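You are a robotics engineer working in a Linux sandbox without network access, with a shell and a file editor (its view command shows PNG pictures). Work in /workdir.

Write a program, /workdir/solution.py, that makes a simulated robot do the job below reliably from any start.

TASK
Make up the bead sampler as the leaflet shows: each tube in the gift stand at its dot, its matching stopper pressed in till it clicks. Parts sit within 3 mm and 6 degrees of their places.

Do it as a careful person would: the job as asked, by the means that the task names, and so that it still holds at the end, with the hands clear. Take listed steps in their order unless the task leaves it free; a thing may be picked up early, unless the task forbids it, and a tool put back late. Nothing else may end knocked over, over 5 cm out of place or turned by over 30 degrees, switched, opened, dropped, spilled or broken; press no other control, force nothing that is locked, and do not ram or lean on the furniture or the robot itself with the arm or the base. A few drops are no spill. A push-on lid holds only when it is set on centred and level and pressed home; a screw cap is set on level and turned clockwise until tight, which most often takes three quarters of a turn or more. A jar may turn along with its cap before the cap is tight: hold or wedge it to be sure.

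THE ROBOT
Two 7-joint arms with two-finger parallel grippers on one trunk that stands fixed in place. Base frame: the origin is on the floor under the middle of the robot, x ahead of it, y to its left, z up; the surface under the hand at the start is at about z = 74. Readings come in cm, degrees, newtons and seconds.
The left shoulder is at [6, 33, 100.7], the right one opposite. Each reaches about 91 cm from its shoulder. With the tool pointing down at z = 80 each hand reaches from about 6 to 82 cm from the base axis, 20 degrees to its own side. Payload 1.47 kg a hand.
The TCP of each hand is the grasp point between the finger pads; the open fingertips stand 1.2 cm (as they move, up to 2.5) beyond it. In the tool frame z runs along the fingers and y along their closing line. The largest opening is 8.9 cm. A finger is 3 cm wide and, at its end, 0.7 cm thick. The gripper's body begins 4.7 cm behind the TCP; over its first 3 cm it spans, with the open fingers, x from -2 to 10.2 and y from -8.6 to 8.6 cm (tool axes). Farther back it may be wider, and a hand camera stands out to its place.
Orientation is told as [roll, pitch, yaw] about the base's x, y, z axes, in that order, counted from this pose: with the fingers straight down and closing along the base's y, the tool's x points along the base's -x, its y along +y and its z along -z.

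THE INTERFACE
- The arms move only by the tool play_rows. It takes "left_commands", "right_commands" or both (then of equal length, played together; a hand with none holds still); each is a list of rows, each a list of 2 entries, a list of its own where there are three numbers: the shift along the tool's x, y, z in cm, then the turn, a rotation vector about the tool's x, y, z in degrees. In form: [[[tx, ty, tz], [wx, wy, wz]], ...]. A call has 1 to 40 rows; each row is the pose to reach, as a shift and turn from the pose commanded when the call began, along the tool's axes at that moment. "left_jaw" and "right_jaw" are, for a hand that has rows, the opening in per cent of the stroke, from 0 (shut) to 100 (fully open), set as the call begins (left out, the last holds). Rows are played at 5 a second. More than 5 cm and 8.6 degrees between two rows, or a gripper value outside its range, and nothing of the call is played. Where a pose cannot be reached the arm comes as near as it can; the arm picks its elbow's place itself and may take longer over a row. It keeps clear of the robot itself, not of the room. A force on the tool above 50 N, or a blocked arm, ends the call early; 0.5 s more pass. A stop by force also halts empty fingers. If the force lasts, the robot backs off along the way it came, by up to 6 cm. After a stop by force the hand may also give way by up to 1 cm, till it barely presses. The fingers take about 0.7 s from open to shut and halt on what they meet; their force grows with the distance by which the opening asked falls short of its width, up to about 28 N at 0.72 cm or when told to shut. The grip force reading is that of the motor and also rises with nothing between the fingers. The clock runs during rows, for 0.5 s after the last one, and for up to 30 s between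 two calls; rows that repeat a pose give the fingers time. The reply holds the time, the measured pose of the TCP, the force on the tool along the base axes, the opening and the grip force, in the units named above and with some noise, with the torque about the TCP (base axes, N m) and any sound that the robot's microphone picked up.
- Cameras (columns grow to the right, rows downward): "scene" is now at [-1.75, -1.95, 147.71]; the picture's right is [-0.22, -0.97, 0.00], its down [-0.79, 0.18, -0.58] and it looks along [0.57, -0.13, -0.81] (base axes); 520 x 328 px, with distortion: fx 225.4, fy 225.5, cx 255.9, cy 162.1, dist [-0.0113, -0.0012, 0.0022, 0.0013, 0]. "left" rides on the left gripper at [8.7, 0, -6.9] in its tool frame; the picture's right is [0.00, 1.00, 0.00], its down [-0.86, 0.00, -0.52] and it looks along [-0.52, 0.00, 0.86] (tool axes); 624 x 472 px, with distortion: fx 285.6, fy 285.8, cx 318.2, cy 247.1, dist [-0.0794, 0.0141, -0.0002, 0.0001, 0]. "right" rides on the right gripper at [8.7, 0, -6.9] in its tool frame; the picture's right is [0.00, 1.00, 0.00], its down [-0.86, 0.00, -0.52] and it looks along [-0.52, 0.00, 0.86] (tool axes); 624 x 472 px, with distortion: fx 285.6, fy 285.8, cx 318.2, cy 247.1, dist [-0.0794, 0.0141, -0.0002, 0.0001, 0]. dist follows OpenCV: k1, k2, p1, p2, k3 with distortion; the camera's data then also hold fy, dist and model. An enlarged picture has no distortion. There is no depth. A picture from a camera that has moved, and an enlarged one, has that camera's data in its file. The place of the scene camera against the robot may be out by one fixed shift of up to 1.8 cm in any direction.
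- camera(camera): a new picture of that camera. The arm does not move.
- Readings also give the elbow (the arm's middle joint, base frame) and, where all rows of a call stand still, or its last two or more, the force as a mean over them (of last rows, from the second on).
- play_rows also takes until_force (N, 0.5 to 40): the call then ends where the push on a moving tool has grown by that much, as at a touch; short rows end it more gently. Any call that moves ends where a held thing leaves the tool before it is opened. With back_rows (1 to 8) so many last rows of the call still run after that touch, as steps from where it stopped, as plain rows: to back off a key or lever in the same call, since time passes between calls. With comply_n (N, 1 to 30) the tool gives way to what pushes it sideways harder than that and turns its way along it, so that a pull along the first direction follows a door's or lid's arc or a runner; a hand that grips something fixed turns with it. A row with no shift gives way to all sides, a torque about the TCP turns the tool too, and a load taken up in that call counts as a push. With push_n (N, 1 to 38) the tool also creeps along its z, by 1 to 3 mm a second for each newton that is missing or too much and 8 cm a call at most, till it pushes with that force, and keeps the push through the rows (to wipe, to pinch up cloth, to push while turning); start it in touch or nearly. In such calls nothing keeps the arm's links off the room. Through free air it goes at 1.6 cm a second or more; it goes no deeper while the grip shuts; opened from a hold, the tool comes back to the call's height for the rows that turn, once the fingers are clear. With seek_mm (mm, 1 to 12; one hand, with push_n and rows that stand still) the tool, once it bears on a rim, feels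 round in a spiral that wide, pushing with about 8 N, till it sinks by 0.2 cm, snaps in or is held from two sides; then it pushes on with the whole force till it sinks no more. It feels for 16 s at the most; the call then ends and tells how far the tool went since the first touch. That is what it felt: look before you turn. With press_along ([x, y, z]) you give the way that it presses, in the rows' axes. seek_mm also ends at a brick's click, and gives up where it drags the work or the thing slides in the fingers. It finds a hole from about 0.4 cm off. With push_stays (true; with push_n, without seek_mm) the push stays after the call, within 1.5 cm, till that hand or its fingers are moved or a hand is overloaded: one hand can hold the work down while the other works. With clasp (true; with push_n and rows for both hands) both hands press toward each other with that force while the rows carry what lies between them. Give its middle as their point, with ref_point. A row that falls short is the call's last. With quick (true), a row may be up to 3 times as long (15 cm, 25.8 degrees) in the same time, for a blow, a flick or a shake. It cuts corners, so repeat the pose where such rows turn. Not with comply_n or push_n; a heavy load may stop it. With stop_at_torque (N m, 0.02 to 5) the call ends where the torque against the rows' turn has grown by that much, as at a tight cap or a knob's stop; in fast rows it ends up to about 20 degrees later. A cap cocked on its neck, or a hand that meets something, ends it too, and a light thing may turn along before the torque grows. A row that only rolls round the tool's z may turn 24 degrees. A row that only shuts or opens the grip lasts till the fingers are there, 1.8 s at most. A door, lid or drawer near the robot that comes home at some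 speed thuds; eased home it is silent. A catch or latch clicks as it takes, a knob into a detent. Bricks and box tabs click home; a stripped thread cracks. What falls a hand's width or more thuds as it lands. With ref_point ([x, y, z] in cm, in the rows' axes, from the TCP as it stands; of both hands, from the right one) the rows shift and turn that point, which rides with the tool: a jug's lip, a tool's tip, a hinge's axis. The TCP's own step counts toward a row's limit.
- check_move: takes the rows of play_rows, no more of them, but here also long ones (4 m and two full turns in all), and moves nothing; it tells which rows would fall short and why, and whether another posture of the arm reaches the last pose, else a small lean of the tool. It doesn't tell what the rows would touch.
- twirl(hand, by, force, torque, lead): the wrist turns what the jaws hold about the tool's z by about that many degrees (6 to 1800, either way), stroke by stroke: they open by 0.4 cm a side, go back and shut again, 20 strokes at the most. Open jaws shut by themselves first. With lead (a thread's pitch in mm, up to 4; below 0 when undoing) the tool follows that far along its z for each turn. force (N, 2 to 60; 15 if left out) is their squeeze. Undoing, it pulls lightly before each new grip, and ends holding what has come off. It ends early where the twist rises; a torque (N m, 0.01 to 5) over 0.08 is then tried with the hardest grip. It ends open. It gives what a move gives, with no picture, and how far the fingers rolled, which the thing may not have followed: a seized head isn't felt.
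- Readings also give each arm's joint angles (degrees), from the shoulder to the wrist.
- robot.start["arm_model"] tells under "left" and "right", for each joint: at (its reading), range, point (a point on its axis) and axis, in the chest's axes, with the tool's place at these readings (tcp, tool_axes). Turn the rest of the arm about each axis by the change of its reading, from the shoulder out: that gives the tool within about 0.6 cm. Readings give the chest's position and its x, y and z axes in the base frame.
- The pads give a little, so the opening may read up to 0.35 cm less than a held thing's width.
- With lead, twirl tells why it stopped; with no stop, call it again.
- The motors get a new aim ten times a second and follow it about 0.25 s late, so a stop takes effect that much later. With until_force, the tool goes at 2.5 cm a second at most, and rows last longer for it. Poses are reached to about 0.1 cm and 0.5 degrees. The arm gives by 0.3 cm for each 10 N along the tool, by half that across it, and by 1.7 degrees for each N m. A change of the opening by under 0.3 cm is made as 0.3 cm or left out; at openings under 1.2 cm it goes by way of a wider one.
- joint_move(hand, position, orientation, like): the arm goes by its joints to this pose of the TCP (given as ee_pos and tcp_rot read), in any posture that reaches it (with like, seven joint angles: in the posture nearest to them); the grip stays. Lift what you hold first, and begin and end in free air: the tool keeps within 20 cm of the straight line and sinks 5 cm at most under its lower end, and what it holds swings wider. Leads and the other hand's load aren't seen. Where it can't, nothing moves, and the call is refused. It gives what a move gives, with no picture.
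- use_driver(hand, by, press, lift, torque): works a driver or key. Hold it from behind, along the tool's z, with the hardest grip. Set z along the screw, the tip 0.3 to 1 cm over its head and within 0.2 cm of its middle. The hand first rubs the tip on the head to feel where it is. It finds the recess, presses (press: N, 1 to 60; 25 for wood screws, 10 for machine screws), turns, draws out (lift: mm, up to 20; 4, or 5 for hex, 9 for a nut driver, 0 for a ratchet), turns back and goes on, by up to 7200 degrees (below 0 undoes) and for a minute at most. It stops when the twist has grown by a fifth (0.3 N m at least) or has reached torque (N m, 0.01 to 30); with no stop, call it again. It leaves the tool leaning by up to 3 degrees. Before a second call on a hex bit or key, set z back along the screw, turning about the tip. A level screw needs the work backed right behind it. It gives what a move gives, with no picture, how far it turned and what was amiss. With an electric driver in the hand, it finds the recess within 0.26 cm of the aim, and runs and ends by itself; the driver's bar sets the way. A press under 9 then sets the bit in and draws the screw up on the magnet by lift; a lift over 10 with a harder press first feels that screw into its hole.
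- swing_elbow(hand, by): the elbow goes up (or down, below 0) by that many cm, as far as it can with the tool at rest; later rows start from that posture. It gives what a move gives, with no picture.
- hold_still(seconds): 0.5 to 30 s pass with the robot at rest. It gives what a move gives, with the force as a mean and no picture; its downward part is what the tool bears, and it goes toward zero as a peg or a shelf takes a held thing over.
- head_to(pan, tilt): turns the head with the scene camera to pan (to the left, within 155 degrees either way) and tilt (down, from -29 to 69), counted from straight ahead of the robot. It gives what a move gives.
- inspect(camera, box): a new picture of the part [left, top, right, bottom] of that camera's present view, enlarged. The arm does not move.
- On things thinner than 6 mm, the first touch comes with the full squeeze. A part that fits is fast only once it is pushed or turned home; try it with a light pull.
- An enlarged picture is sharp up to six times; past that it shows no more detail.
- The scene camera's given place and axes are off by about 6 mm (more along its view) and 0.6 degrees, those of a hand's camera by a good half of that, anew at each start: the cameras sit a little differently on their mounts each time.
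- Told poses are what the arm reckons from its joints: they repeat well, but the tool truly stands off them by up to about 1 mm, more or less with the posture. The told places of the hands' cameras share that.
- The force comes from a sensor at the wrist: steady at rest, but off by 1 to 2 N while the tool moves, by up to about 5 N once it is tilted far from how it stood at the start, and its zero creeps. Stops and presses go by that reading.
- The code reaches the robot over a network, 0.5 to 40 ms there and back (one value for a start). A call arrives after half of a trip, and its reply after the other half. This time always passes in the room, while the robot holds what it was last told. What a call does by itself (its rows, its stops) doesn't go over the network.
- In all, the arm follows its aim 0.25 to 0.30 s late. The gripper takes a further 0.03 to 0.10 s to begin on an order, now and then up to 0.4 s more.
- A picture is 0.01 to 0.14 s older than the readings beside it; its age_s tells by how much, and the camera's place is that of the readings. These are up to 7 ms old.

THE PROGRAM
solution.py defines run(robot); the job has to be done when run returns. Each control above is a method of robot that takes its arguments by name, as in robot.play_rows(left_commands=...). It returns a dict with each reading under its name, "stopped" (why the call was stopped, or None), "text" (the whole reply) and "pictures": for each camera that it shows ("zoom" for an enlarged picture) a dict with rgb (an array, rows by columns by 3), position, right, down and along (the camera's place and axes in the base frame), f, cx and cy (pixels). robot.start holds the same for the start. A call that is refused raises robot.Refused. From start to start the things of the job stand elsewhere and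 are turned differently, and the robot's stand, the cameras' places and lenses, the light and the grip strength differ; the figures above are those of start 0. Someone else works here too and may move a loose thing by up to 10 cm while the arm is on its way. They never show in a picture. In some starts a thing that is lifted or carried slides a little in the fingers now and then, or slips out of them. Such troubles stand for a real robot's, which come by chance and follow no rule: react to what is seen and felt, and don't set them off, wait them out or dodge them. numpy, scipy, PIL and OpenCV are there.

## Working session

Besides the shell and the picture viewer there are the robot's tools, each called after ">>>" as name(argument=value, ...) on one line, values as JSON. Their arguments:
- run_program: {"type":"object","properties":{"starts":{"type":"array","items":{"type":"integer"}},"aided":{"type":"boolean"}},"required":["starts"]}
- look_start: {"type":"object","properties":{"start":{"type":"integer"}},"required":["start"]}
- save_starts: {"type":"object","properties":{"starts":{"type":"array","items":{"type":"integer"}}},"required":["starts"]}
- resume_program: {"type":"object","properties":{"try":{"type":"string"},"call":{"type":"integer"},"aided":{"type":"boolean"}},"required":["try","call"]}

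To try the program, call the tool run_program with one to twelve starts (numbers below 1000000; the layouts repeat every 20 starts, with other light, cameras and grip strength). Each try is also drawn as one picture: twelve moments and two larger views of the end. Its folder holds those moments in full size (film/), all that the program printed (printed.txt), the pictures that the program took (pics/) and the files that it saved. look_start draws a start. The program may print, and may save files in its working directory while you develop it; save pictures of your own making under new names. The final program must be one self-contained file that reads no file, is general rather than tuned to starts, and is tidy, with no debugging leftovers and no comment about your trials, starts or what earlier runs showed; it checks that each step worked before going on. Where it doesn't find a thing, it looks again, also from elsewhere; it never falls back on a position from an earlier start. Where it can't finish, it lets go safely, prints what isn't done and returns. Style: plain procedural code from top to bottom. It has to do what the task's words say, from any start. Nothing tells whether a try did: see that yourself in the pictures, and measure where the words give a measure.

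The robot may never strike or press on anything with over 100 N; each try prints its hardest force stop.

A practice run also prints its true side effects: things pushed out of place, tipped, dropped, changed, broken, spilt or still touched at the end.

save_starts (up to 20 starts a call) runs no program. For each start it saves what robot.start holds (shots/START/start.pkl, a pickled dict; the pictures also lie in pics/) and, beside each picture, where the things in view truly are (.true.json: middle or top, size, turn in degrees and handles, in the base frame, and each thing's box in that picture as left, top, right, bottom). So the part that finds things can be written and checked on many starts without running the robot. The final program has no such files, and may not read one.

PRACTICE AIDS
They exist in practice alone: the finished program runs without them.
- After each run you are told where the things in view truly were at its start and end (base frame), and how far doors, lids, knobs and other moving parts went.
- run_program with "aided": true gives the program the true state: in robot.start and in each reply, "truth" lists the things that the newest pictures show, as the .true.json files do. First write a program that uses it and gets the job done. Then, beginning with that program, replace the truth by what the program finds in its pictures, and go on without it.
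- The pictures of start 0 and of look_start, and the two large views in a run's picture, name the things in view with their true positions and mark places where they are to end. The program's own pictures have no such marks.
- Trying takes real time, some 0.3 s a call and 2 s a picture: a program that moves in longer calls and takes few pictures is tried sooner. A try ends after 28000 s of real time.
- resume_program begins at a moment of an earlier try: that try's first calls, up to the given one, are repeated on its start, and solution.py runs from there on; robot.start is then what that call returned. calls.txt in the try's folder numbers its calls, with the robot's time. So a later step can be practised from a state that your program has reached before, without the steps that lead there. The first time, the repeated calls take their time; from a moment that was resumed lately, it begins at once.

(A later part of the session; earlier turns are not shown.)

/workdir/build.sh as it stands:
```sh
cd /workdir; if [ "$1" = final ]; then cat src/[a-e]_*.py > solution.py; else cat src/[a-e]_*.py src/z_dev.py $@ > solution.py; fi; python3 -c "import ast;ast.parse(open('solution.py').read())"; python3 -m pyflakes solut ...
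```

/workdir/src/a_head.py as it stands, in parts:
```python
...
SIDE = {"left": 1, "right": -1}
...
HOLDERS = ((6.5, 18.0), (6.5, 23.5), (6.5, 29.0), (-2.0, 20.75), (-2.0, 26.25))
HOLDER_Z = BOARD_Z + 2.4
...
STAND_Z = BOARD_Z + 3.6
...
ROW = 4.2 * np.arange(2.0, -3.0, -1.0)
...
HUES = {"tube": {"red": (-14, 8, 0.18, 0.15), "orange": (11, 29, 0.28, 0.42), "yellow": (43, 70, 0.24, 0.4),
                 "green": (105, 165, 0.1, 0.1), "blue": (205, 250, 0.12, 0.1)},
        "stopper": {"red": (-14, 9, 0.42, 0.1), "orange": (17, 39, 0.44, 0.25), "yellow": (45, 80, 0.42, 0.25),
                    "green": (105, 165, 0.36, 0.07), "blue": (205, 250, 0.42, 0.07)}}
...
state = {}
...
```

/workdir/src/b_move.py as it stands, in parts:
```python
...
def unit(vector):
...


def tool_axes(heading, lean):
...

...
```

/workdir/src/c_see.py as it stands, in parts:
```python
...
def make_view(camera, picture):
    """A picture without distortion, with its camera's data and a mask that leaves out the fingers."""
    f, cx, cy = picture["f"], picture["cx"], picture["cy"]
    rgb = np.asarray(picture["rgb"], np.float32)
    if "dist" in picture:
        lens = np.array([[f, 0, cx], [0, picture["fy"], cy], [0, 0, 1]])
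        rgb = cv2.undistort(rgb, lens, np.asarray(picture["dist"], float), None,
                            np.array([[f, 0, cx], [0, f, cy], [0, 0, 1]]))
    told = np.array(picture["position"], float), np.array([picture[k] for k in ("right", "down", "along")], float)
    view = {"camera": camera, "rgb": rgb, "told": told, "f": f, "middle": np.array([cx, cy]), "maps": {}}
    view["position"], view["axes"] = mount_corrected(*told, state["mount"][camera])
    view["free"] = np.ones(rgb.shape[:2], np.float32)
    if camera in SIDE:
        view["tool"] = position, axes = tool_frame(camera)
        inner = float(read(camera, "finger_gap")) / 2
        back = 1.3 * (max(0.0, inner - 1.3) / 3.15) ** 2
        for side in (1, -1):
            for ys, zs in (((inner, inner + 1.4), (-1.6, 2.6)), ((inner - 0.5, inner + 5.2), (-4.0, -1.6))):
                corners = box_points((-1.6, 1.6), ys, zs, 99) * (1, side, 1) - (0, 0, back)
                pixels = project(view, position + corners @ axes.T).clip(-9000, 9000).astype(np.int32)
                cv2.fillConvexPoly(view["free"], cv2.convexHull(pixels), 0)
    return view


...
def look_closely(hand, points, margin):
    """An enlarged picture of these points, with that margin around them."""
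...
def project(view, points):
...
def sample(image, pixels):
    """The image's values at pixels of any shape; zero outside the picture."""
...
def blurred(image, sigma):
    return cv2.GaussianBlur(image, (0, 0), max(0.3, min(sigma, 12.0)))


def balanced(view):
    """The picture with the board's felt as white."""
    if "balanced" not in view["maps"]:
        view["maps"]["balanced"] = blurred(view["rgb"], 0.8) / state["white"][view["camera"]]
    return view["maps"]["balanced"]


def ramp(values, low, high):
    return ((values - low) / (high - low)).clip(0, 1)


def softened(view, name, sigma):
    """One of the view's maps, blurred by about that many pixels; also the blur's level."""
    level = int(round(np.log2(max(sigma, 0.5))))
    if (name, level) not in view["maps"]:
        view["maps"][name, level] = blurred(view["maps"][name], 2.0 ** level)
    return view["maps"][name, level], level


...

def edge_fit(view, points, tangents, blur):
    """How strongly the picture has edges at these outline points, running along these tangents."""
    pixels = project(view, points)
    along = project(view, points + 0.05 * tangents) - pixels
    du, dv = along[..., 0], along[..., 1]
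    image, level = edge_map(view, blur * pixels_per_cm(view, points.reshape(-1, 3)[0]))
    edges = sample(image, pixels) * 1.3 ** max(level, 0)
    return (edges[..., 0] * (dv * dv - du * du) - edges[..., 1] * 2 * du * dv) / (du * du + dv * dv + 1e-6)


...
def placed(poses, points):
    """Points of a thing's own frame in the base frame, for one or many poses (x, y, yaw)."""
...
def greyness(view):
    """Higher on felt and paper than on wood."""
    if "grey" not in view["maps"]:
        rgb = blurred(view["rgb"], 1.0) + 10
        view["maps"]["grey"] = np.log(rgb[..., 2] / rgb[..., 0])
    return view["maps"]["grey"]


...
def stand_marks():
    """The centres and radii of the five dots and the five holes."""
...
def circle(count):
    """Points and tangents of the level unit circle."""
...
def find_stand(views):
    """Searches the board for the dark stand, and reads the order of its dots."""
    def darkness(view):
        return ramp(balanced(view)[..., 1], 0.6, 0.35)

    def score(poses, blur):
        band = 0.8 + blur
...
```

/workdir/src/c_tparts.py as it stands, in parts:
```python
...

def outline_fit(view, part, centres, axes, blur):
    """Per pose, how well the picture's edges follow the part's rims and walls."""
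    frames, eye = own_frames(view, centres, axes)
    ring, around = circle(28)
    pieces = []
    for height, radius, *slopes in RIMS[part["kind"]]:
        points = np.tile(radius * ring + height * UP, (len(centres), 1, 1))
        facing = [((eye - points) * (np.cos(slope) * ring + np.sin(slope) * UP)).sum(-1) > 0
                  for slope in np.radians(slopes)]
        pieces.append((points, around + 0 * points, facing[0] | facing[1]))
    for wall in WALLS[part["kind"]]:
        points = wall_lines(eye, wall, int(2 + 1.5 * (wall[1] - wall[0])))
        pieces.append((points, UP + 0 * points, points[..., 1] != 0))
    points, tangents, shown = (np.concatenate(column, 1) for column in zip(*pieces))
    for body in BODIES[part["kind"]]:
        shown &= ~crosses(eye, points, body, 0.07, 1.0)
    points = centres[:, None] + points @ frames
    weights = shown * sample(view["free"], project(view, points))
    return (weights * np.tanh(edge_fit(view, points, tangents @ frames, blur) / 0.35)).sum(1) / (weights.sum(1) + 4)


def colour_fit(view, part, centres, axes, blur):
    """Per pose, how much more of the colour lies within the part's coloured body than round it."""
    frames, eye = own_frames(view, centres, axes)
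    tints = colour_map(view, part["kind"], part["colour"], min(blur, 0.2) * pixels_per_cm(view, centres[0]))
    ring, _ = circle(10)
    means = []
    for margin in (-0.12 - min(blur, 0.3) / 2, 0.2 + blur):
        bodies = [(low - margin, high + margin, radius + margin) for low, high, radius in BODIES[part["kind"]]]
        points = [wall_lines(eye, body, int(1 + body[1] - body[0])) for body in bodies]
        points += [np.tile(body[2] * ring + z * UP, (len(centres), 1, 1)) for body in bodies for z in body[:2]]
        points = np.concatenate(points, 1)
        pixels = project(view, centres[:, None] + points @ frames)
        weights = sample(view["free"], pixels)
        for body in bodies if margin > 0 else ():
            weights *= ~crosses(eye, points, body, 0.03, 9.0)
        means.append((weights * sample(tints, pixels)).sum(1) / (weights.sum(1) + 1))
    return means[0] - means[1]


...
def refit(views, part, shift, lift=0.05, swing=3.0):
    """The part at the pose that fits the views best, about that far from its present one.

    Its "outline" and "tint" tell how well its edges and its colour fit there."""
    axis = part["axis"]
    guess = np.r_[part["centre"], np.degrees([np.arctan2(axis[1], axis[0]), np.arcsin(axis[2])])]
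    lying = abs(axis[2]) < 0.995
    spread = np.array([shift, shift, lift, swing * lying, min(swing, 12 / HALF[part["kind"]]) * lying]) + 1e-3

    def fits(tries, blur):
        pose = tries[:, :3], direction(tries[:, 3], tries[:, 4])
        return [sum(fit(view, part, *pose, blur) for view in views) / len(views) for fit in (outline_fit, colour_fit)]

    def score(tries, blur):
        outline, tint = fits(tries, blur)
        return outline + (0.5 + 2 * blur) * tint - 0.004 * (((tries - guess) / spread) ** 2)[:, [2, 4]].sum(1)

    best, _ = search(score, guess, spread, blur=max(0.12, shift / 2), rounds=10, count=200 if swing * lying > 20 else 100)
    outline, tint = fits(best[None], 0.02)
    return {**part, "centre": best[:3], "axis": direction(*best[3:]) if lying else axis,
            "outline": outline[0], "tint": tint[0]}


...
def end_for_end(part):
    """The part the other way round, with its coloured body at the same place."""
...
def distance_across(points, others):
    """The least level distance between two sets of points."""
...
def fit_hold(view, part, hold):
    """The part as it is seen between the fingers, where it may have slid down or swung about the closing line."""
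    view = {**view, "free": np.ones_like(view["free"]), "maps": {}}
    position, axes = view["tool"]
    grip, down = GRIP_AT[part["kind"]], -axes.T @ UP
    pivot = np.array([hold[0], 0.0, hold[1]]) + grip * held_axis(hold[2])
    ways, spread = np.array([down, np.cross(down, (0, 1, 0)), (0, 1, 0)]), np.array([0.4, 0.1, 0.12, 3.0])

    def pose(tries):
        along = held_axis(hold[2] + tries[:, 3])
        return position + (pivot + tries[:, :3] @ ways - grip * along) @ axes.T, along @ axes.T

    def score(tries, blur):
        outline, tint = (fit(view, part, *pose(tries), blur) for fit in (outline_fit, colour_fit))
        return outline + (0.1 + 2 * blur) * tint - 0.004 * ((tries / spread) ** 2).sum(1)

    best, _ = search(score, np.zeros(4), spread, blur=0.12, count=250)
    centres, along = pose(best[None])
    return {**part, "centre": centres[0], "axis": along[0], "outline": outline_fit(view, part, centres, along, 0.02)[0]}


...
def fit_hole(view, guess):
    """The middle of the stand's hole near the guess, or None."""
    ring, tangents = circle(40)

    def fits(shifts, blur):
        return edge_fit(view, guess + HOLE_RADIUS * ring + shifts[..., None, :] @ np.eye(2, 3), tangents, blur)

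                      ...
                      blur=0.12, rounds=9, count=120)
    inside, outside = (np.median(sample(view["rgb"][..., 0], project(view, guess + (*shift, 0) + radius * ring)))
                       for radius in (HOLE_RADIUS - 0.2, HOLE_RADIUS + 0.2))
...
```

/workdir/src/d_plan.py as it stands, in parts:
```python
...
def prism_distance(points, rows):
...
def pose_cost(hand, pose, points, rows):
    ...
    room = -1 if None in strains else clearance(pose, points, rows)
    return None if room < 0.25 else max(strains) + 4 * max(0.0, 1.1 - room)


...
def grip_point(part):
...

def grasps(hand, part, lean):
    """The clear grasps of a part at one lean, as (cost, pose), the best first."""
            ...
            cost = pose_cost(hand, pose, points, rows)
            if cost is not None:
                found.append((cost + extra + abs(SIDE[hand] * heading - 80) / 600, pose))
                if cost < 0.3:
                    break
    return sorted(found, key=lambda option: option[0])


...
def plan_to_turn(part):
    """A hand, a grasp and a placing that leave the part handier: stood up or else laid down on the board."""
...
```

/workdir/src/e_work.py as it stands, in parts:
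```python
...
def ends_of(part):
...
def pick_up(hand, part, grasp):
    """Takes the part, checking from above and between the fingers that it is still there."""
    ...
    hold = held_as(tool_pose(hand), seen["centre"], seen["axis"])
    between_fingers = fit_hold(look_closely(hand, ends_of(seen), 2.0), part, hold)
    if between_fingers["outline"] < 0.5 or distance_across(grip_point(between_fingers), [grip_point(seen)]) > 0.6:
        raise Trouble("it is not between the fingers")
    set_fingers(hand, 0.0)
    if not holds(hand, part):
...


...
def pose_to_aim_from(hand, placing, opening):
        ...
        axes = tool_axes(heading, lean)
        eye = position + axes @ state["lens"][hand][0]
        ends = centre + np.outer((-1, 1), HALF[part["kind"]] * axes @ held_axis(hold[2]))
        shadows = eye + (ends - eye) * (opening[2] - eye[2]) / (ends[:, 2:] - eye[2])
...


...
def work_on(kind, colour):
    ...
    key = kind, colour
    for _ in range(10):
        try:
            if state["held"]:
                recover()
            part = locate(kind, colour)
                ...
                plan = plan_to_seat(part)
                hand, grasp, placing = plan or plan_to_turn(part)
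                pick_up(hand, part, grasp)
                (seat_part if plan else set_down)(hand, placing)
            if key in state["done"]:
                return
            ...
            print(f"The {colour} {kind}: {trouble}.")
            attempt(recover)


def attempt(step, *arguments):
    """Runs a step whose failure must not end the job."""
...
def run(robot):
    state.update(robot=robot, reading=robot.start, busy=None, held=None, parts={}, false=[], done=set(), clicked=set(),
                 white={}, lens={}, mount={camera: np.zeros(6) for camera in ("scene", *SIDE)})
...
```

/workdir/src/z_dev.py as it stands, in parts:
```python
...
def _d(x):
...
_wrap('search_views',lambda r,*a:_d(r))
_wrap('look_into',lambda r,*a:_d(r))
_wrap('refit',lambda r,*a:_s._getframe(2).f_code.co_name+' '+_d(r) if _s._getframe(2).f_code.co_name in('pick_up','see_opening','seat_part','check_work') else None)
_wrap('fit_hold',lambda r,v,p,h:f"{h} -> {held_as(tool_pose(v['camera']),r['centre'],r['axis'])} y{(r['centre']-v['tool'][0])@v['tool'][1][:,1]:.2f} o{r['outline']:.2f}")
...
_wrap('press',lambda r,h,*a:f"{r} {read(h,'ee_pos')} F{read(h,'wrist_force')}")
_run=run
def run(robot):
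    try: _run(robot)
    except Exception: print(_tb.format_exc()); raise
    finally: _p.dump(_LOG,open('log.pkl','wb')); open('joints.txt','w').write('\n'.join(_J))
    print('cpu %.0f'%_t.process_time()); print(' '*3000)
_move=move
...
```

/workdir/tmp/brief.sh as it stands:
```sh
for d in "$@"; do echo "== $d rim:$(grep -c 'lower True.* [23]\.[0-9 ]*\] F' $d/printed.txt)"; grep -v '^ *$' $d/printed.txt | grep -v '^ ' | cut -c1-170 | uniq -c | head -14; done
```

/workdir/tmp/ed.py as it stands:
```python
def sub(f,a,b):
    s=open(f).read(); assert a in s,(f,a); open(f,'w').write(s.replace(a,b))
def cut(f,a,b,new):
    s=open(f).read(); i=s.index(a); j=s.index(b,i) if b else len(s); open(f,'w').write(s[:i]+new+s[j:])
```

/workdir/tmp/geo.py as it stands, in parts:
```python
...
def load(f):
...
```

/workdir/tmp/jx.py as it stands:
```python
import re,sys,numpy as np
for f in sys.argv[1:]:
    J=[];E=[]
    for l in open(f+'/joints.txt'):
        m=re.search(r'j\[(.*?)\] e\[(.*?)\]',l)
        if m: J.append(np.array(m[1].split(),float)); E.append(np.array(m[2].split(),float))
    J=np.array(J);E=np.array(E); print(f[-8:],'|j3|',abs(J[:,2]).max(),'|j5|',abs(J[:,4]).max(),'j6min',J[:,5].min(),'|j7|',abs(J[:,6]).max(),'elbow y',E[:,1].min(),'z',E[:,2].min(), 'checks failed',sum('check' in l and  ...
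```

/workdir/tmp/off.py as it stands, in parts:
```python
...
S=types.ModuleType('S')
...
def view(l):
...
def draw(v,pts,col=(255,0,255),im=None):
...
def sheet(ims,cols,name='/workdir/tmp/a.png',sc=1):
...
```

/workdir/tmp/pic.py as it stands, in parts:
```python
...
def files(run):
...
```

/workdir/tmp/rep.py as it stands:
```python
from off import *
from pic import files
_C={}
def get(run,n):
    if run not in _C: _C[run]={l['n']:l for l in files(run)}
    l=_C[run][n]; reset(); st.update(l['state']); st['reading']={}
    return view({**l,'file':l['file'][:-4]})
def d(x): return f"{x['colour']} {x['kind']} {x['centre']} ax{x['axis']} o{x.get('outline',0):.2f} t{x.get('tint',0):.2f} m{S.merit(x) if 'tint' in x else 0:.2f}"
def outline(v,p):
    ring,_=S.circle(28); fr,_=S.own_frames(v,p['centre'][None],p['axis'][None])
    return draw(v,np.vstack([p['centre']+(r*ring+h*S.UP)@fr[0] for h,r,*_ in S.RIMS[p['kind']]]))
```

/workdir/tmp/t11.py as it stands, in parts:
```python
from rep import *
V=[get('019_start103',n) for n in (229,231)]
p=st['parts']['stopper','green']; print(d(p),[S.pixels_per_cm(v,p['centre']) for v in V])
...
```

View /workdir/tmp/a.png

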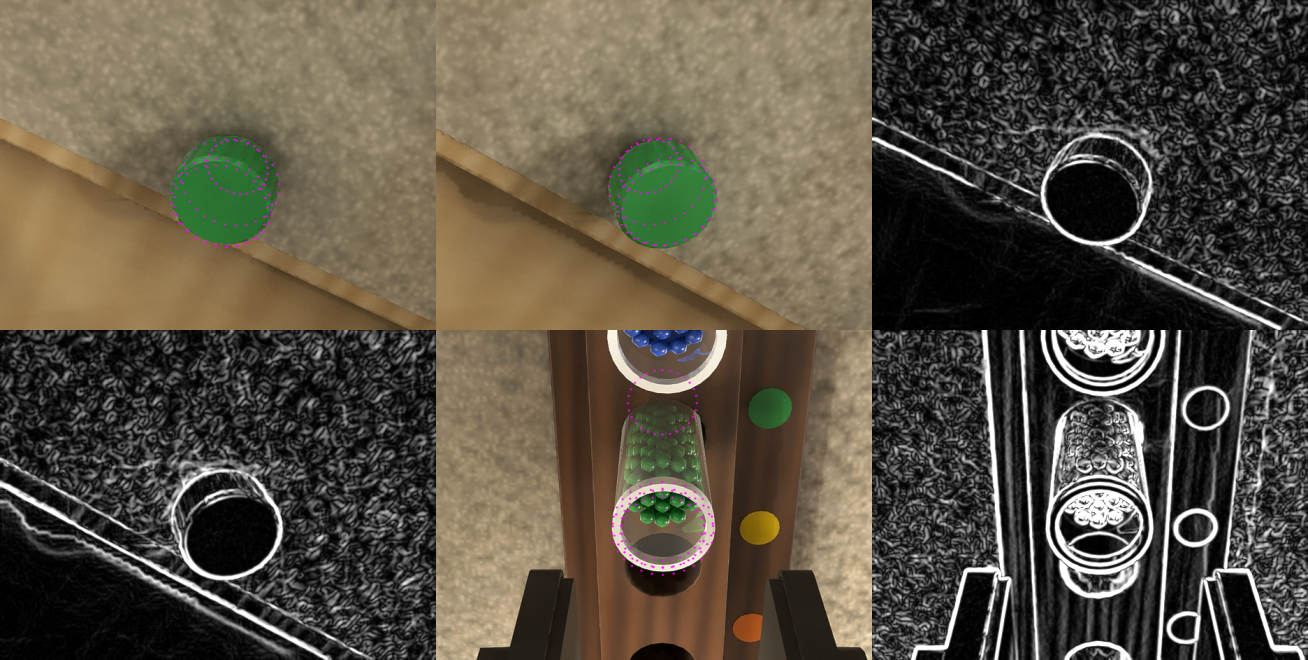

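```bash
cd /workdir && PYTHONPATH=tmp python3 - <<'E'
from ed import *
# memory: keep only one colour's maps per view
cut('src/c_see.py','def balanced(','def ramp','''def hsv_of(view):
    """Hue, saturation and brightness, with the board's felt as white."""
    if "hsv" not in view:
        balanced = blurred(view["rgb"], 0.8) / state["white"][view["camera"]]
        view["hsv"] = cv2.split(cv2.cvtColor(balanced, cv2.COLOR_RGB2HSV))
    return view["hsv"]


''')
cut('src/c_see.py','def softened(','def edge_fit','''def softened(maps, sigma):
    """The sharp map of a set of maps, blurred by about that many pixels; also the blur's level."""
    level = int(round(np.log2(max(sigma, 0.5))))
    if level not in maps:
        maps[level] = blurred(maps["sharp"], 2.0 ** level)
    return maps[level], level


def colour_map(view, kind, colour, sigma=0.5):
    """From 0 to 1: how well each pixel fits the beads, or the stopper, of this colour."""
    if view.get("tint of") != (kind, colour):
        hue, saturation, value = hsv_of(view)
        low, high, faint, dark = HUES[kind][colour]
        past = (hue - (low + high) / 2 + 180) % 360 - 180
        view["tint of"] = kind, colour
        view["tints"] = {"sharp": ramp((high - low) / 2 - abs(past), -3, 3) * ramp(saturation, faint, faint + 0.14)
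                         * ramp(value, dark, dark + 0.12) * view["free"]}
    return softened(view["tints"], sigma)[0]


def edge_map(view, sigma):
    """Edge strength as a vector at twice the edge's angle, so that light and dark sides count alike."""
    if "edges" not in view:
        image = np.log(blurred(view["rgb"], 1.1) + 25)
        du, dv = (cv2.Sobel(image, cv2.CV_32F, *order, scale=1 / 8) for order in ((1, 0), (0, 1)))
        uu, vv, uv = (du * du).mean(2), (dv * dv).mean(2), (du * dv).mean(2)
        view["edges"] = {"sharp": np.dstack([uu - vv, 2 * uv]) * (4.0 / (uu + vv + 2e-4) ** 0.7)[..., None]}
    return softened(view["edges"], sigma)


''')
sub('src/c_see.py','''"middle": np.array([cx, cy]), "maps": {}}''','''"middle": np.array([cx, cy])}''')
sub('src/c_see.py','''    if "grey" not in view["maps"]:
        rgb = blurred(view["rgb"], 1.0) + 10
        view["maps"]["grey"] = np.log(rgb[..., 2] / rgb[..., 0])
    return view["maps"]["grey"]
''','''    if "grey" not in view:
        rgb = blurred(view["rgb"], 1.0) + 10
        view["grey"] = np.log(rgb[..., 2] / rgb[..., 0])
    return view["grey"]


def darkness(view):
    """Higher on the stand than on the felt."""
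    if "dark" not in view:
        view["dark"] = ramp(blurred(view["rgb"][..., 1], 0.8) / state["white"][view["camera"]][1], 0.6, 0.35)
    return view["dark"]
''')
sub('src/c_see.py','''    def darkness(view):
        return ramp(balanced(view)[..., 1], 0.6, 0.35)

''','')
sub('src/c_see.py','''    rgb = np.asarray(picture["rgb"], np.float32)
''','''    rgb = np.ascontiguousarray(picture["rgb"], np.uint8)
''')
sub('src/c_see.py','cv2.GaussianBlur(image, (0, 0)','cv2.GaussianBlur(np.asarray(image, np.float32), (0, 0)')
sub('src/c_tparts.py','''view = {**view, "free": np.ones_like(view["free"]), "maps": {}}''','''view = {**view, "free": np.ones_like(view["free"]), "tint of": None}''')
sub('src/c_tparts.py','sample(view["rgb"][..., 0], project','sample(blurred(view["rgb"][..., 0], 1.0), project')
# hidden lower ends
sub('src/c_tparts.py','''    weights = shown * sample(view["free"], project(view, points))
''','''    weights = shown * (points[..., 2] > hidden_below(centres[0])) * sample(view["free"], project(view, points))
''')
sub('src/c_tparts.py','''        pixels = project(view, centres[:, None] + points @ frames)
        weights = sample(view["free"], pixels)
''','''        in_room = centres[:, None] + points @ frames
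        pixels = project(view, in_room)
        weights = (in_room[..., 2] > hidden_below(centres[0])) * sample(view["free"], pixels)
''')
sub('src/c_tparts.py','''def outline_fit(''','''def hidden_below(point):
    """The height up to which a part at that point is hidden in the stand or in a holder."""
    if distance_across(point, placed(state["stand"], stand_marks()[0][len(ROW):])) < 1.5:
        return STAND_Z
    return HOLDER_Z if distance_across(point, placed(state["board"], [(*xy, 0) for xy in HOLDERS])) < 1.5 else 0.0


def outline_fit(''')
sub('src/z_dev.py','''_run=run
''','''_A=[]
def _rec(name):
    f=globals()[name]
    def g(v,*a):
        r=f(v,*a); _A.append((name,_s._getframe(1).f_code.co_name,[x['n'] for x in v] if isinstance(v,list) else v['n'],a,r)); return r
    globals()[name]=g
for _n in('refit','fit_hold','fit_hole'): _rec(_n)
import resource as _res
_run=run
''')
sub('src/z_dev.py',"_s._getframe(2).f_code.co_name+' '+_d(r) if _s._getframe(2).f_code","_s._getframe(3).f_code.co_name+' '+_d(r) if _s._getframe(3).f_code")
sub('src/z_dev.py',"open('joints.txt','w')","_p.dump(_A,open('fits.pkl','wb')); open('joints.txt','w')")
sub('src/z_dev.py',"print('cpu %.0f'%_t.process_time())","print('cpu %.0f mem %d'%(_t.process_time(),_res.getrusage(0).ru_maxrss/1000))")
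E
grep -n '"maps"\|balanced(' src/*.py
cat > tmp/t12.py <<'E'
from rep import *
import re
rows=[]
for run in ('019_start103','019_start108','019_start110','019_start114','018_start109','018_start119','015_start107'):
    L=files(run); N=[l['n'] for l in L]; seen=set()
    for line in open(f'/workdir/runs/{run}/printed.txt'):
        m=re.match(r'\s+#(\d+) \d+s (look_into|refit \w+) (\w+) (tube|stopper) \[(.*?)\] ax\[(.*?)\]',line)
        if not m or m[2]=='refit check_work' or (m[2],m[3],m[4]) in seen: continue
        seen.add((m[2],m[3],m[4]))
        n=int(m[1]); ns=N[N.index(n)-1:N.index(n)+1] if m[2]=='look_into' else [n]
        V=[get(run,k) for k in ns]
        p=dict(kind=m[4],colour=m[3],centre=np.array(m[5].split(),float),axis=S.unit(np.array(m[6].split(),float)))
        p=S.refit(V,p,0.08,0.03,2.)
        o=lambda q,b:np.mean([S.outline_fit(v,q,q['centre'][None],q['axis'][None],b)[0] for v in V])
        w=S.refit(V,{**S.end_for_end(p),'centre':p['centre']} if p['axis'][2]>.9 else S.end_for_end(p),0.3,0.1,5.) if m[2]=='look_into' else {**p,'centre':p['centre']+(0.5,0.5,0)}
        rows.append((m[2],m[4],[o(p,b) for b in(.02,.04,.06)]+[p['tint']]+[o(w,b) for b in(.02,.04,.06)]))
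for k in sorted({r[:2] for r in rows}):
    a=np.array([r[2] for r in rows if r[:2]==k]); print(k,len(a),'min',a.min(0)[:4],'med',np.median(a,0)[:4],'wrong med',np.median(a,0)[4:],'max',a.max(0)[4:],'margin',(a[:,:3]-a[:,4:]).min(0))
E
cd tmp && python3 t12.py
```

```text
('look_into', 'stopper') 35 min [0.6  0.71 0.76 0.93] med [0.8  0.82 0.82 0.98] wrong med [0.46 0.52 0.56] max [0.64 0.71 0.77] margin [0.13 0.08 0.02]
('look_into', 'tube') 35 min [0.42 0.46 0.46 0.26] med [0.81 0.84 0.84 0.62] wrong med [0.59 0.6  0.69] max [0.74 0.75 0.81] margin [-0.15 -0.14 -0.14]
('refit pick_up', 'stopper') 35 min [0.09 0.1  0.1  0.  ] med [0.81 0.8  0.8  0.98] wrong med [0.06 0.09 0.09] max [0.14 0.17 0.17] margin [0.04 0.04 0.04]
('refit pick_up', 'tube') 35 min [0.24 0.27 0.27 0.15] med [0.77 0.82 0.84 0.54] wrong med [0.04 0.05 0.06] max [0.11 0.12 0.14] margin [0.19 0.2  0.2 ]
('refit seat_part', 'stopper') 34 min [0.77 0.8  0.8  0.85] med [0.84 0.83 0.83 0.94] wrong med [0.07 0.1  0.11] max [0.23 0.28 0.28] margin [0.58 0.53 0.53]
('refit seat_part', 'tube') 35 min [0.57 0.74 0.74 0.36] med [0.86 0.89 0.92 0.72] wrong med [0.11 0.14 0.22] max [0.33 0.39 0.39] margin [0.41 0.35 0.35]
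('refit see_opening', 'tube') 34 min [0.76 0.81 0.81 0.45] med [0.86 0.9  0.9  0.74] wrong med [0.09 0.12 0.14] max [0.21 0.28 0.28] margin [0.61 0.64 0.64]
```

```bash
cd /workdir && PYTHONPATH=tmp python3 - <<'E'
from ed import *
sub('src/c_tparts.py','outline, tint = fits(best[None], 0.02)','outline, tint = fits(best[None], 0.04)')
sub('src/c_tparts.py','''    return {**part, "centre": centres[0], "axis": along[0], "outline": outline_fit(view, part, centres, along, 0.02)[0]}''',
'''    outline, tint = (fit(view, part, centres, along, 0.04)[0] for fit in (outline_fit, colour_fit))
    return {**part, "centre": centres[0], "axis": along[0], "outline": outline, "tint": tint}''')
sub('src/d_plan.py','''    return None if room < 0.25 else max(strains) + 4 * max(0.0, 1.1 - room)
''','''    if room < 0.25:
        return None
    failures = sum(np.linalg.norm(pose[0] - failed[0]) < 2.5 and np.hypot(pose[1] - failed[1], pose[2] - failed[2]) < 25
                   for failed in state["failed"])
    return max(strains) + 4 * max(0.0, 1.1 - room) + failures
''')
sub('src/d_plan.py','''            if cost is not None:
                found.append((cost + extra + abs(SIDE[hand] * heading - 80) / 600, pose))
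''','''            if cost is not None:
                hidden = prism_distance(np.linspace(eye_at(hand, pose), grip_point(part), 12), rows) < 0.8
                found.append((cost + extra + hidden + abs(SIDE[hand] * heading - 80) / 600, pose))
''')
sub('src/d_plan.py','''def grasps(''','''def eye_at(hand, pose):
    return pose[0] + tool_axes(*pose[1:]) @ state["lens"][hand][0]


def grasps(''')
sub('src/e_work.py','''        eye = position + axes @ state["lens"][hand][0]
''','''        eye = eye_at(hand, (position, heading, lean))
''')
sub('src/e_work.py','''    between_fingers = fit_hold(look_closely(hand, ends_of(seen), 2.0), part, hold)
    if between_fingers["outline"] < 0.5 or distance_across(grip_point(between_fingers), [grip_point(seen)]) > 0.6:
''','''    between_fingers = fit_hold(look_closely(hand, ends_of(seen), 2.0), part, hold)
    if (between_fingers["outline"] < 0.5 and between_fingers["tint"] < 0.1
            or distance_across(grip_point(between_fingers), [grip_point(seen)]) > 0.6):
''')
sub('src/e_work.py','''    for _ in range(10):
        try:
''','''    for _ in range(10):
        poses = []
        try:
''')
sub('src/e_work.py','''                hand, grasp, placing = plan or plan_to_turn(part)
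                pick_up(hand, part, grasp)
                (seat_part if plan else set_down)(hand, placing)
''','''                hand, *poses = plan or plan_to_turn(part)
                pick_up(hand, part, poses[0])
                (seat_part if plan else set_down)(hand, poses[1])
''')
sub('src/e_work.py','''            attempt(recover)


def attempt''','''            state["failed"] += poses if state["held"] else poses[:1]
            attempt(recover)


def attempt''')
sub('src/e_work.py','parts={}, false=[], done','parts={}, false=[], failed=[], done')
E
sh build.sh
```

```text
(no output)
```

>>> run_program(starts=[104,105,106,111,114])

```text
start 104: the program ran to its end; ended at 383 s after 265 calls; force stops 0; side effects: none; picture: runs/020_start104/film.png
truly, at the start (base frame, cm): red bead tube middle [61.5, 16.5, 79.2], turned -90.0 degrees; orange bead tube middle [47.4, 17.5, 78.9], turned 162.0 degrees; yellow bead tube middle [45.0, 12.7, 78.9], turned 53.0 degrees; green bead tube middle [58.9, 8.1, 78.9], turned -17.0 degrees; blue bead tube middle [64.3, 26.5, 78.9], turned 93.0 degrees; red stopper middle [46.9, -35.2, 76.2], turned -76.0 degrees; orange stopper middle [60.7, -26.3, 76.2], turned 85.0 degrees; yellow stopper middle [57.0, -30.0, 76.2], turned -90.0 degrees; green stopper middle [59.3, -39.2, 76.2], turned -32.0 degrees; blue stopper middle [47.9, -22.9, 76.2], turned -70.0 degrees; walnut gift stand middle [57.5, -7.0, 77.0], turned -90.0 degrees; cream project board middle [55.0, -7.0, 75.8], turned -90.0 degrees
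truly, at the end (base frame, cm): red bead tube middle [57.9, 1.4, 79.7], turned -91.0 degrees; orange bead tube middle [57.9, -2.8, 79.7], turned 162.0 degrees; yellow bead tube middle [57.9, -7.0, 79.7], turned 52.0 degrees; green bead tube middle [57.9, -11.2, 79.7], turned -16.0 degrees; blue bead tube middle [58.0, -15.5, 79.7], turned 124.0 degrees; red stopper middle [57.9, 1.4, 83.7], turned -76.0 degrees; orange stopper middle [57.9, -2.8, 83.7], turned 84.0 degrees; yellow stopper middle [57.9, -7.0, 83.7], turned -90.0 degrees; green stopper middle [57.9, -11.2, 83.7], turned -31.0 degrees; blue stopper middle [58.0, -15.5, 83.7], turned -70.0 degrees

start 105: the program ran to its end; ended at 394 s after 271 calls; force stops 0; side effects: none; picture: runs/020_start105/film.png
truly, at the start (base frame, cm): red bead tube middle [51.5, 16.5, 79.2], turned -90.0 degrees; orange bead tube middle [35.2, 21.6, 78.9], turned 57.0 degrees; yellow bead tube middle [37.9, 8.6, 78.9], turned -81.0 degrees; green bead tube middle [51.5, 11.0, 79.2], turned -90.0 degrees; blue bead tube middle [51.5, 22.0, 79.2], turned -90.0 degrees; red stopper middle [34.6, -36.1, 76.2], turned 162.0 degrees; orange stopper middle [48.3, -24.2, 76.2], turned 35.0 degrees; yellow stopper middle [46.0, -29.8, 76.2], turned 149.0 degrees; green stopper middle [54.2, -31.8, 76.2], turned 44.0 degrees; blue stopper middle [44.1, -25.4, 76.2], turned -90.0 degrees; walnut gift stand middle [47.5, -7.0, 77.0], turned -90.0 degrees; cream project board middle [45.0, -7.0, 75.8], turned -90.0 degrees
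truly, at the end (base frame, cm): red bead tube middle [47.9, 1.3, 79.7], turned -90.0 degrees; orange bead tube middle [47.9, -2.9, 79.7], turned 56.0 degrees; yellow bead tube middle [47.9, -7.1, 79.7], turned -81.0 degrees; green bead tube middle [47.9, -11.3, 79.7], turned -90.0 degrees; blue bead tube middle [47.8, -15.5, 79.7], turned -91.0 degrees; red stopper middle [47.9, 1.3, 83.7], turned 162.0 degrees; orange stopper middle [47.9, -2.9, 83.7], turned 81.0 degrees; yellow stopper middle [47.9, -7.1, 83.7], turned 151.0 degrees; green stopper middle [47.9, -11.3, 83.7], turned 44.0 degrees; blue stopper middle [47.8, -15.5, 83.7], turned -90.0 degrees; walnut gift stand middle [47.4, -7.1, 77.0], turned -90.0 degrees; cream project board middle [45.0, -7.0, 75.8], turned -90.0 degrees

start 106: the program ran to its end; ended at 503 s after 331 calls; force stops 0; side effects: none; picture: runs/020_start106/film.png
truly, at the start (base frame, cm): red bead tube middle [71.5, 16.5, 79.2], turned -90.0 degrees; orange bead tube middle [52.2, 15.9, 78.9], turned 124.0 degrees; yellow bead tube middle [56.4, 9.3, 78.9], turned 71.0 degrees; green bead tube middle [67.8, 9.6, 78.9], turned 28.0 degrees; blue bead tube middle [71.5, 22.0, 79.2], turned -90.0 degrees; red stopper middle [54.3, -33.9, 76.2], turned 142.0 degrees; orange stopper middle [67.8, -21.8, 76.2], turned -109.0 degrees; yellow stopper middle [67.0, -30.0, 76.2], turned -90.0 degrees; green stopper middle [69.5, -42.7, 75.0], turned -12.0 degrees; blue stopper middle [59.4, -17.8, 76.2], turned -102.0 degrees
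truly, at the end (base frame, cm): red bead tube middle [68.0, 1.3, 79.7], turned -122.0 degrees; orange bead tube middle [68.0, -2.9, 79.7], turned 138.0 degrees; yellow bead tube middle [67.9, -7.0, 79.7], turned 71.0 degrees; green bead tube middle [67.9, -11.1, 79.7], turned 73.0 degrees; blue bead tube middle [67.9, -15.5, 79.7], turned -90.0 degrees; red stopper middle [68.0, 1.3, 83.7], turned 126.0 degrees; orange stopper middle [68.0, -2.9, 83.7], turned -139.0 degrees; yellow stopper middle [67.9, -7.0, 83.7], turned -24.0 degrees; green stopper middle [67.9, -11.1, 83.7], turned -11.0 degrees; blue stopper middle [67.9, -15.5, 83.7], turned -72.0 degrees

start 111: the program ran to its end; ended at 412 s after 289 calls; force stops 0; side effects: none; picture: runs/020_start111/film.png
truly, at the start (base frame, cm): red bead tube middle [64.8, 25.0, 78.9], turned -162.0 degrees; orange bead tube middle [52.1, 33.1, 78.9], turned 115.0 degrees; yellow bead tube middle [45.5, 25.8, 78.9], turned -173.0 degrees; green bead tube middle [64.6, 18.4, 78.9], turned -58.0 degrees; blue bead tube middle [64.3, 38.7, 77.7], turned -158.0 degrees; red stopper middle [44.6, -22.9, 76.2], turned -119.0 degrees; orange stopper middle [62.4, -16.7, 76.2], turned 155.0 degrees; yellow stopper middle [54.8, -18.4, 76.2], turned 82.0 degrees; green stopper middle [59.7, -25.0, 76.2], turned 135.0 degrees; blue stopper middle [41.1, -12.7, 76.2], turned 169.0 degrees; walnut gift stand middle [57.5, 3.0, 77.0], turned -90.0 degrees; cream project board middle [55.0, 3.0, 75.8], turned -90.0 degrees
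truly, at the end (base frame, cm): red bead tube middle [58.0, 11.3, 79.7], turned -162.0 degrees; orange bead tube middle [58.0, 7.1, 79.7], turned 114.0 degrees; yellow bead tube middle [57.9, 2.9, 79.7], turned -172.0 degrees; green bead tube middle [57.9, -1.3, 79.7], turned -58.0 degrees; blue bead tube middle [57.9, -5.5, 79.7], turned -158.0 degrees; red stopper middle [58.0, 11.3, 83.7], turned -119.0 degrees; orange stopper middle [58.0, 7.1, 83.7], turned 155.0 degrees; yellow stopper middle [57.9, 2.9, 83.7], turned 82.0 degrees; green stopper middle [57.9, -1.3, 83.7], turned 135.0 degrees; blue stopper middle [57.9, -5.5, 83.7], turned 170.0 degrees

start 114: the program ran to its end; ended at 414 s after 277 calls; force stops 0; side effects: none; picture: runs/020_start114/film.png
truly, at the start (base frame, cm): red bead tube middle [64.7, 23.0, 78.9], turned -89.0 degrees; orange bead tube middle [52.9, 28.4, 78.9], turned 105.0 degrees; yellow bead tube middle [44.2, 21.1, 78.9], turned -32.0 degrees; green bead tube middle [61.5, 16.0, 79.2], turned -90.0 degrees; blue bead tube middle [61.0, 31.2, 78.9], turned 89.0 degrees; red stopper middle [55.3, -31.1, 76.2], turned 8.0 degrees; orange stopper middle [64.0, -13.3, 76.2], turned -94.0 degrees; yellow stopper middle [57.6, -22.4, 76.2], turned -49.0 degrees; green stopper middle [62.2, -27.7, 76.2], turned -93.0 degrees; blue stopper middle [50.6, -11.3, 76.2], turned 107.0 degrees; cream project board middle [55.0, -2.0, 75.8], turned -90.0 degrees; walnut gift stand middle [57.5, -2.0, 77.0], turned -90.0 degrees
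truly, at the end (base frame, cm): red bead tube middle [58.0, 6.2, 79.7], turned -89.0 degrees; orange bead tube middle [57.9, 2.0, 79.7], turned 103.0 degrees; yellow bead tube middle [57.9, -2.2, 79.7], turned -32.0 degrees; green bead tube middle [57.9, -6.4, 79.7], turned -89.0 degrees; blue bead tube middle [57.9, -10.6, 79.7], turned 88.0 degrees; red stopper middle [58.0, 6.2, 83.7], turned 8.0 degrees; orange stopper middle [57.9, 2.0, 83.7], turned 9.0 degrees; yellow stopper middle [57.9, -2.2, 83.7], turned -48.0 degrees; green stopper middle [57.9, -6.4, 83.7], turned -94.0 degrees; blue stopper middle [57.9, -10.6, 83.7], turned -148.0 degrees
```

```bash
cd /workdir && sh tmp/brief.sh runs/020_*; python3 tmp/jx.py runs/020_*
```

```text
== runs/020_start104 rim:0
      1 The bead sampler is made up.
      1 cpu 36 mem 457
== runs/020_start105 rim:2
      1 The bead sampler is made up.
      1 cpu 39 mem 459
== runs/020_start106 rim:5
      1 The yellow stopper: it is not between the fingers.
      1 The bead sampler is made up.
      1 cpu 52 mem 459
== runs/020_start111 rim:4
      1 The bead sampler is made up.
      1 cpu 43 mem 497
== runs/020_start114 rim:2
      1 The bead sampler is made up.
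      1 cpu 45 mem 498
start104 |j3| 45.0 |j5| 31.0 j6min 31.0 |j7| 144.0 elbow y -38.0 z 114.0 checks failed 0
start105 |j3| 141.0 |j5| 44.0 j6min 27.0 |j7| 140.0 elbow y -38.0 z 114.0 checks failed 0
start106 |j3| 32.0 |j5| 24.0 j6min 27.0 |j7| 151.0 elbow y -38.0 z 113.0 checks failed 0
start111 |j3| 49.0 |j5| 23.0 j6min 29.0 |j7| 141.0 elbow y -34.0 z 114.0 checks failed 0
start114 |j3| 50.0 |j5| 30.0 j6min 37.0 |j7| 138.0 elbow y -35.0 z 115.0 checks failed 0
```

```bash
cd /workdir && for s in 105 106 111 114; do echo == $s; grep -v '^ *$' runs/020_start$s/printed.txt | grep calibrate | cut -c1-150; grep -v '^ *$' runs/020_start$s/printed.txt | grep -E 'plan_to|lower True|see_opening \[|fit_hold' | awk '/lower True/{print h; print o; print} /fit_hold/{h=$0} /see_opening/{o=$0} /plan_to/{print}' | sed -E 's/ [0-9]+s / /; s/\[[0-9.]+\]$//; s/fit_hold .* -> /hold/; s/plan_to_seat \((left|right), \(.*\), \(\[/\nPLAN \1 [/' | tr -s ' ' | awk 'BEGIN{ORS=""} /PLAN/{print "\n"$0; next} /hold/{print "\n   "} {print $0}' | sed -E 's/#[0-9]+ //g; s/ F\[[^]]*\]//g; s/see_opening/open/; s/lower True//' | head -22 | cut -c1-150; done
```

```text
== 105
  #17 27s calibrate (array([ 0.04, -0.11,  0.54,  0.31, -0.05, -0.05]), array([47.61, -7.06,  0.39])) [0.5]
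  #33 58s calibrate (array([-0.21, -0.23,  0.1 , -0.  ,  0.01, -0.01]), array([47.57, -6.98, -0.51])) [0.5]
 
PLAN left [ 47.9 -15.38 83.35], 90.00, 0.00)) 
    hold[-0.01 3.63 0.25] y0.05 o0.82  open [ 0.1 -0.09 0. ]   [-0.02 -0. 0.5 ]  
PLAN left [ 47.93 -11.18 83.35], 90.00, 0.00)) 
    hold[0.06 3.66 0.17] y0.04 o0.86  open [ 0.06 -0.11 0. ]   [ 0.03 -0.07 0.47]  
PLAN left [47.97 -6.98 83.35], 90.00, 0.00)) 
    hold[ 0.01 3.56 -0.08] y0.04 o0.82  open [-0.02 -0.06 0. ]   [ 0.04 -0.01 0.45]  
PLAN left [48.01 -2.78 83.35], 90.00, 0.00)) 
    hold[-0.08 3.66 0.67] y0.08 o0.84  open [-0.03 -0.09 0. ]   [ 0.02 -0. 0.46]  
PLAN left [48.05 1.42 83.35], 90.00, 0.00)) 
    hold[-0.1 3.63 0.73] y0.07 o0.80  open [-0.06 -0.07 0. ]   [0.03 0.06 2.99] 
    hold[-0.1 3.65 0.8 ] y0.05 o0.82  open [-0.07 -0.11 0. ]   [0.03 0.04 2.96] 
    hold[-0.1 3.64 0.91] y0.07 o0.81  open [-0.07 -0.16 0. ]   [0.05 0.01 0.47]  
PLAN right [48.05 1.42 85.9 ], -90.00, 0.00)) 
    hold[ 0. 2.29 -0.49] y0.05 o0.74  open [-0.01 -0.1 0. ]   [0. 0. 0.55]  
PLAN right [48.01 -2.78 85.9 ], -90.00, 0.00)) 
    hold[-0.02 2.31 -0.28] y0.02 o0.74  open [-0.08 -0.17 0. ]   [0.01 0.03 0.57]  
PLAN right [47.97 -6.98 85.9 ], -90.00, 0.00)) 
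    hold[ 0.1 2.18 -0.25] y0.03 o0.82  open [-0.04 -0.17 0. ]   [0.08 0.02 0.66]  
PLAN right [ 47.93 -11.18 85.9 ], -90.00, 0.00)) 
    hold[-0.02 2.23 -0.61] y0.04 o0.74  open [-0.05 -0.14 0. ]   [0.02 0.03 0.64]  
PLAN right [ 47.9 -15.38 85.9 ], -90.00, 0.00)) 
== 106
  #17 30s calibrate (array([ 0.03, -0.03, -0.49, -0.03,  0.04,  0.14]), array([67.58, -6.99, -0.1 ])) [0.4]
  #33 58s calibrate (array([ 0.05,  0.25,  0.37, -0.42, -0.21, -0.18]), array([67.72, -7.1 , -0.2 ])) [0.5]
 
PLAN left [ 67.73 -15.14 83.24], 135.00, 25.00)) 
    hold[-1.05 3.32 25.42] y0.03 o0.84  open [-0.11 0.13 0. ]   [ 0.03 -0.02 0.43]  
PLAN right [ 68.1 -11.61 83.31], -90.00, 15.00)) 
    hold[-0.64 3.52 14.93] y-0.05 o0.79  open [0.06 0.05 0. ]   [0.03 0.05 0.46]  
PLAN right [68.12 -7.1 83.35], -90.00, 0.00)) 
    hold[0.02 3.52 0.61] y-0.05 o0.78  open [0.04 0.02 0. ]   [-0.02 0.05 3.03] 
    hold[0.03 3.52 0.7 ] y-0.06 o0.78  open [0.02 0.02 0. ]   [-0.01 0.02 2.98] 
    hold[-0.06 3.53 1.18] y-0.06 o0.76  open [0.05 0.03 0. ]   [0.02 0.04 2.99] 
    hold[-0.02 3.59 0.39] y-0.04 o0.75  open [0.05 0.04 0. ]   [0.06 0.08 3.21] 
    hold[0.02 3.53 0.35] y-0.07 o0.79  open [0.06 0.04 0. ]   [ 0.03 -0.03 3.28] 
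    hold[0.04 3.51 0.42] y-0.06 o0.79  open [0.07 0.03 0. ]   [-0.02 0.02 0.51]  
PLAN left [68.08 -2.7 83.33], 105.00, 10.00)) 
    hold[-0.49 3.59 10.87] y0.06 o0.85  open [-0.11 0.15 0. ]   [0.01 0.06 0.47]  
PLAN left [68.12 1.4 83.35], 105.00, 5.00)) 
    hold[-0.25 3.61 5.33] y0.02 o0.83  open [-0.09 0.11 0. ]   [0.01 0. 0.41]  
PLAN right [67.99 1.03 85.87], -120.00, 10.00)) 
    hold[-0.1 2.27 10.24] y0.00 o0.88  open [ 0.02 -0.04 0. ]   [0.02 0.03 0.64]  
PLAN right [68.09 -3.05 85.89], -105.00, 5.00)) 
    hold[0.02 2.15 5.45] y-0.07 o0.87  open [0.05 0. 0. ]   [0.05 0.04 0.61]  
PLAN right [68.12 -7.1 85.9 ], -90.00, 0.00))  
PLAN right [68.03 -7.4 85.87], -105.00, 10.00)) 
== 111
  #17 27s calibrate (array([-0.13, -0.08, -0.18,  0.14,  0.22,  0.12]), array([57.62,  3.02,  0.03])) [0.4]
  #33 55s calibrate (array([-0.38, -0.03, -0.14, -0.01, -0.14, -0.13]), array([57.67,  3.03, -0.09])) [0.5]
 
PLAN left [58.06 -5.37 83.35], 90.00, 0.00)) 
    hold[ 0.1 3.61 -0.09] y0.10 o0.85  open [-0.03 -0.03 0. ]   [-0.03 -0.04 0.52]  
PLAN left [58.07 -1.17 83.35], 90.00, 0.00)) 
    hold[ 0.12 3.63 -0.25] y0.12 o0.84  open [-0.05 -0.02 0. ]   [ 0. -0.04 0.48]  
PLAN left [58.07 3.03 83.35], 90.00, 0.00)) 
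    hold[-0.02 3.54 0.35] y0.09 o0.87  open [-0.05 0.01 0. ]   [-0.01 -0.03 0.52]  
PLAN left [58.08 7.23 83.35], 90.00, 0.00)) 
    hold[-0.07 3.67 1.04] y0.14 o0.84  open [-0.07 -0. 0. ]   [0.01 0.01 0.49]  
PLAN left [58.08 11.43 83.35], 90.00, 0.00)) 
    hold[-0.15 3.78 2.06] y0.11 o0.82  open [-0.05 -0.04 0. ]   [ 0.07 -0. 3.19] 
    hold[-0.07 3.72 1.62] y0.08 o0.81  open [-0.04 -0.04 0. ]   [0.03 0.01 3.04] 
    hold[0.01 3.71 0.4 ] y0.11 o0.82  open [-0.07 -0.04 0. ]   [ 0.02 -0.04 2.99] 
    hold[-0.04 3.7 1.37] y0.10 o0.85  open [-0.02 -0.05 0. ]   [-0. -0.06 3.26] 
    hold[0.01 3.71 1.09] y0.08 o0.81  open [-0.02 -0.03 0. ]   [ 0.04 -0.01 0.5 ]  
PLAN right [58.08 11.43 85.9 ], -90.00, 0.00)) 
    hold[-0.01 2.22 0.16] y0.02 o0.78  open [-0.02 -0.07 0. ]   [0.01 0.03 0.6 ]  
PLAN right [58.08 7.23 85.9 ], -90.00, 0.00)) 
    hold[-0.08 2.35 -0.1 ] y0.01 o0.80  open [ 0.07 -0.08 0. ]   [ 0.01 -0.02 0.5 ]  
PLAN right [58.07 3.03 85.9 ], -90.00, 0.00)) 
    hold[-0.12 2.44 -1.39] y-0.01 o0.85  open [ 0.01 -0.01 0. ]   [0.02 0.02 0.54]  
PLAN right [58.07 -1.17 85.9 ], -90.00, 0.00)) 
== 114
  #17 30s calibrate (array([ 0.4 ,  0.18, -0.29,  0.26,  0.41,  0.25]), array([57.54, -2.02, -0.08])) [0.5]
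  #33 58s calibrate (array([ 0.06, -0.21,  0.85, -0.14, -0.21, -0.16]), array([57.65, -2.03,  0.05])) [0.5]
 
PLAN left [ 58.06 -10.43 83.35], 90.00, 0.00)) 
    hold[ 0.01 3.7 -0.06] y0.11 o0.77  open [-0.15 0.01 0. ]   [-0.06 -0.05 0.4 ]  
PLAN left [58.06 -6.23 83.35], 90.00, 0.00)) 
    hold[-0.11 3.71 0.68] y0.12 o0.77  open [-0.17 -0.01 0. ]   [-0.04 0.07 0.35]  
PLAN left [58.05 -2.03 83.35], 90.00, 0.00)) 
    hold[-0.03 3.64 0.1 ] y0.14 o0.80  open [-0.16 -0.07 0. ]   [0.04 0.04 0.38]  
PLAN left [58.05 2.17 83.35], 90.00, 0.00)) 
    hold[-0.04 3.56 0.54] y0.10 o0.77  open [-0.13 -0.06 0. ]   [ 0.01 -0.08 0.47]  
PLAN left [58.05 6.37 83.35], 90.00, 0.00)) 
    hold[-0.04 3.6 1.44] y0.12 o0.76  open [-0.14 -0.08 0. ]   [0.09 0.04 2.97] 
    hold[-0.12 3.7 1.2 ] y0.13 o0.76  open [-0.13 -0.08 0. ]   [0.02 0.11 2.74] 
    hold[-0.1 3.68 0.97] y0.13 o0.76  open [-0.12 -0.13 0. ]   [0.04 0.01 0.36]  
PLAN right [58.05 6.37 85.9 ], -90.00, 0.00)) 
    hold[-0.06 2.34 -0.13] y0.07 o0.79  open [ 0.09 -0.13 0. ]   [0.04 0.01 0.56]  
PLAN right [58.05 2.17 85.9 ], -90.00, 0.00)) 
    hold[-0.08 2.23 -0.05] y0.04 o0.82  open [ 0.06 -0.24 0. ]   [0.01 0.08 0.69]  
PLAN right [58.05 -2.03 85.9 ], -90.00, 0.00)) 
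    hold[-0.04 2.21 -0.67] y0.05 o0.83  open [ 0.04 -0.15 0. ]   [0. 0.09 0.66]  
PLAN right [58.06 -6.23 85.9 ], -90.00, 0.00)) 
    hold[ 0.01 2.16 -0.88] y0.03 o0.83  open [-0.01 -0.24 0. ]   [-0.01 0.01 0.61]  
PLAN right [ 58.06 -10.43 85.9 ], -90.00, 0.00)) 
```

```bash
cd /workdir/tmp && cat > t13.py <<'E'
from rep import *
ims=[]
for run,k in (('020_start106',2),('020_start111',4),('020_start114',4)):
    A=pickle.load(open(f'/workdir/runs/{run}/fits.pkl','rb'))
    H=[i for i,a in enumerate(A) if a[0]=='fit_hole']; i=H[k]
    _,_,n,(g,),r=A[i]; held=A[i-1][4]; v=get(run,n)
    ring,_=S.circle(40); im=outline(v,held); draw(v,r+1.18*ring,(0,255,255),im)
    raw=v['rgb'].copy(); g=lambda im:(255*(im/255.)**0.7).astype(np.uint8)
    ims+=[g(raw),g(im)]; print(n,r,d(held))
sheet(ims[0::2]+ims[1::2],3,sc=1)
E
python3 t13.py
```

```text
92 [68.16 -7.07 78.8 ] yellow tube [68.11 -7.07 88.9 ] ax[0.   0.01 1.  ] o0.78 t0.43 m1.15
124 [58.03 11.39 78.8 ] red tube [58.01 11.61 88.66] ax[ 0.   -0.03  1.  ] o0.82 t0.32 m1.06
124 [57.91  6.29 78.8 ] red tube [57.88  6.38 88.8 ] ax[-0.   -0.02  1.  ] o0.76 t0.40 m1.06
```

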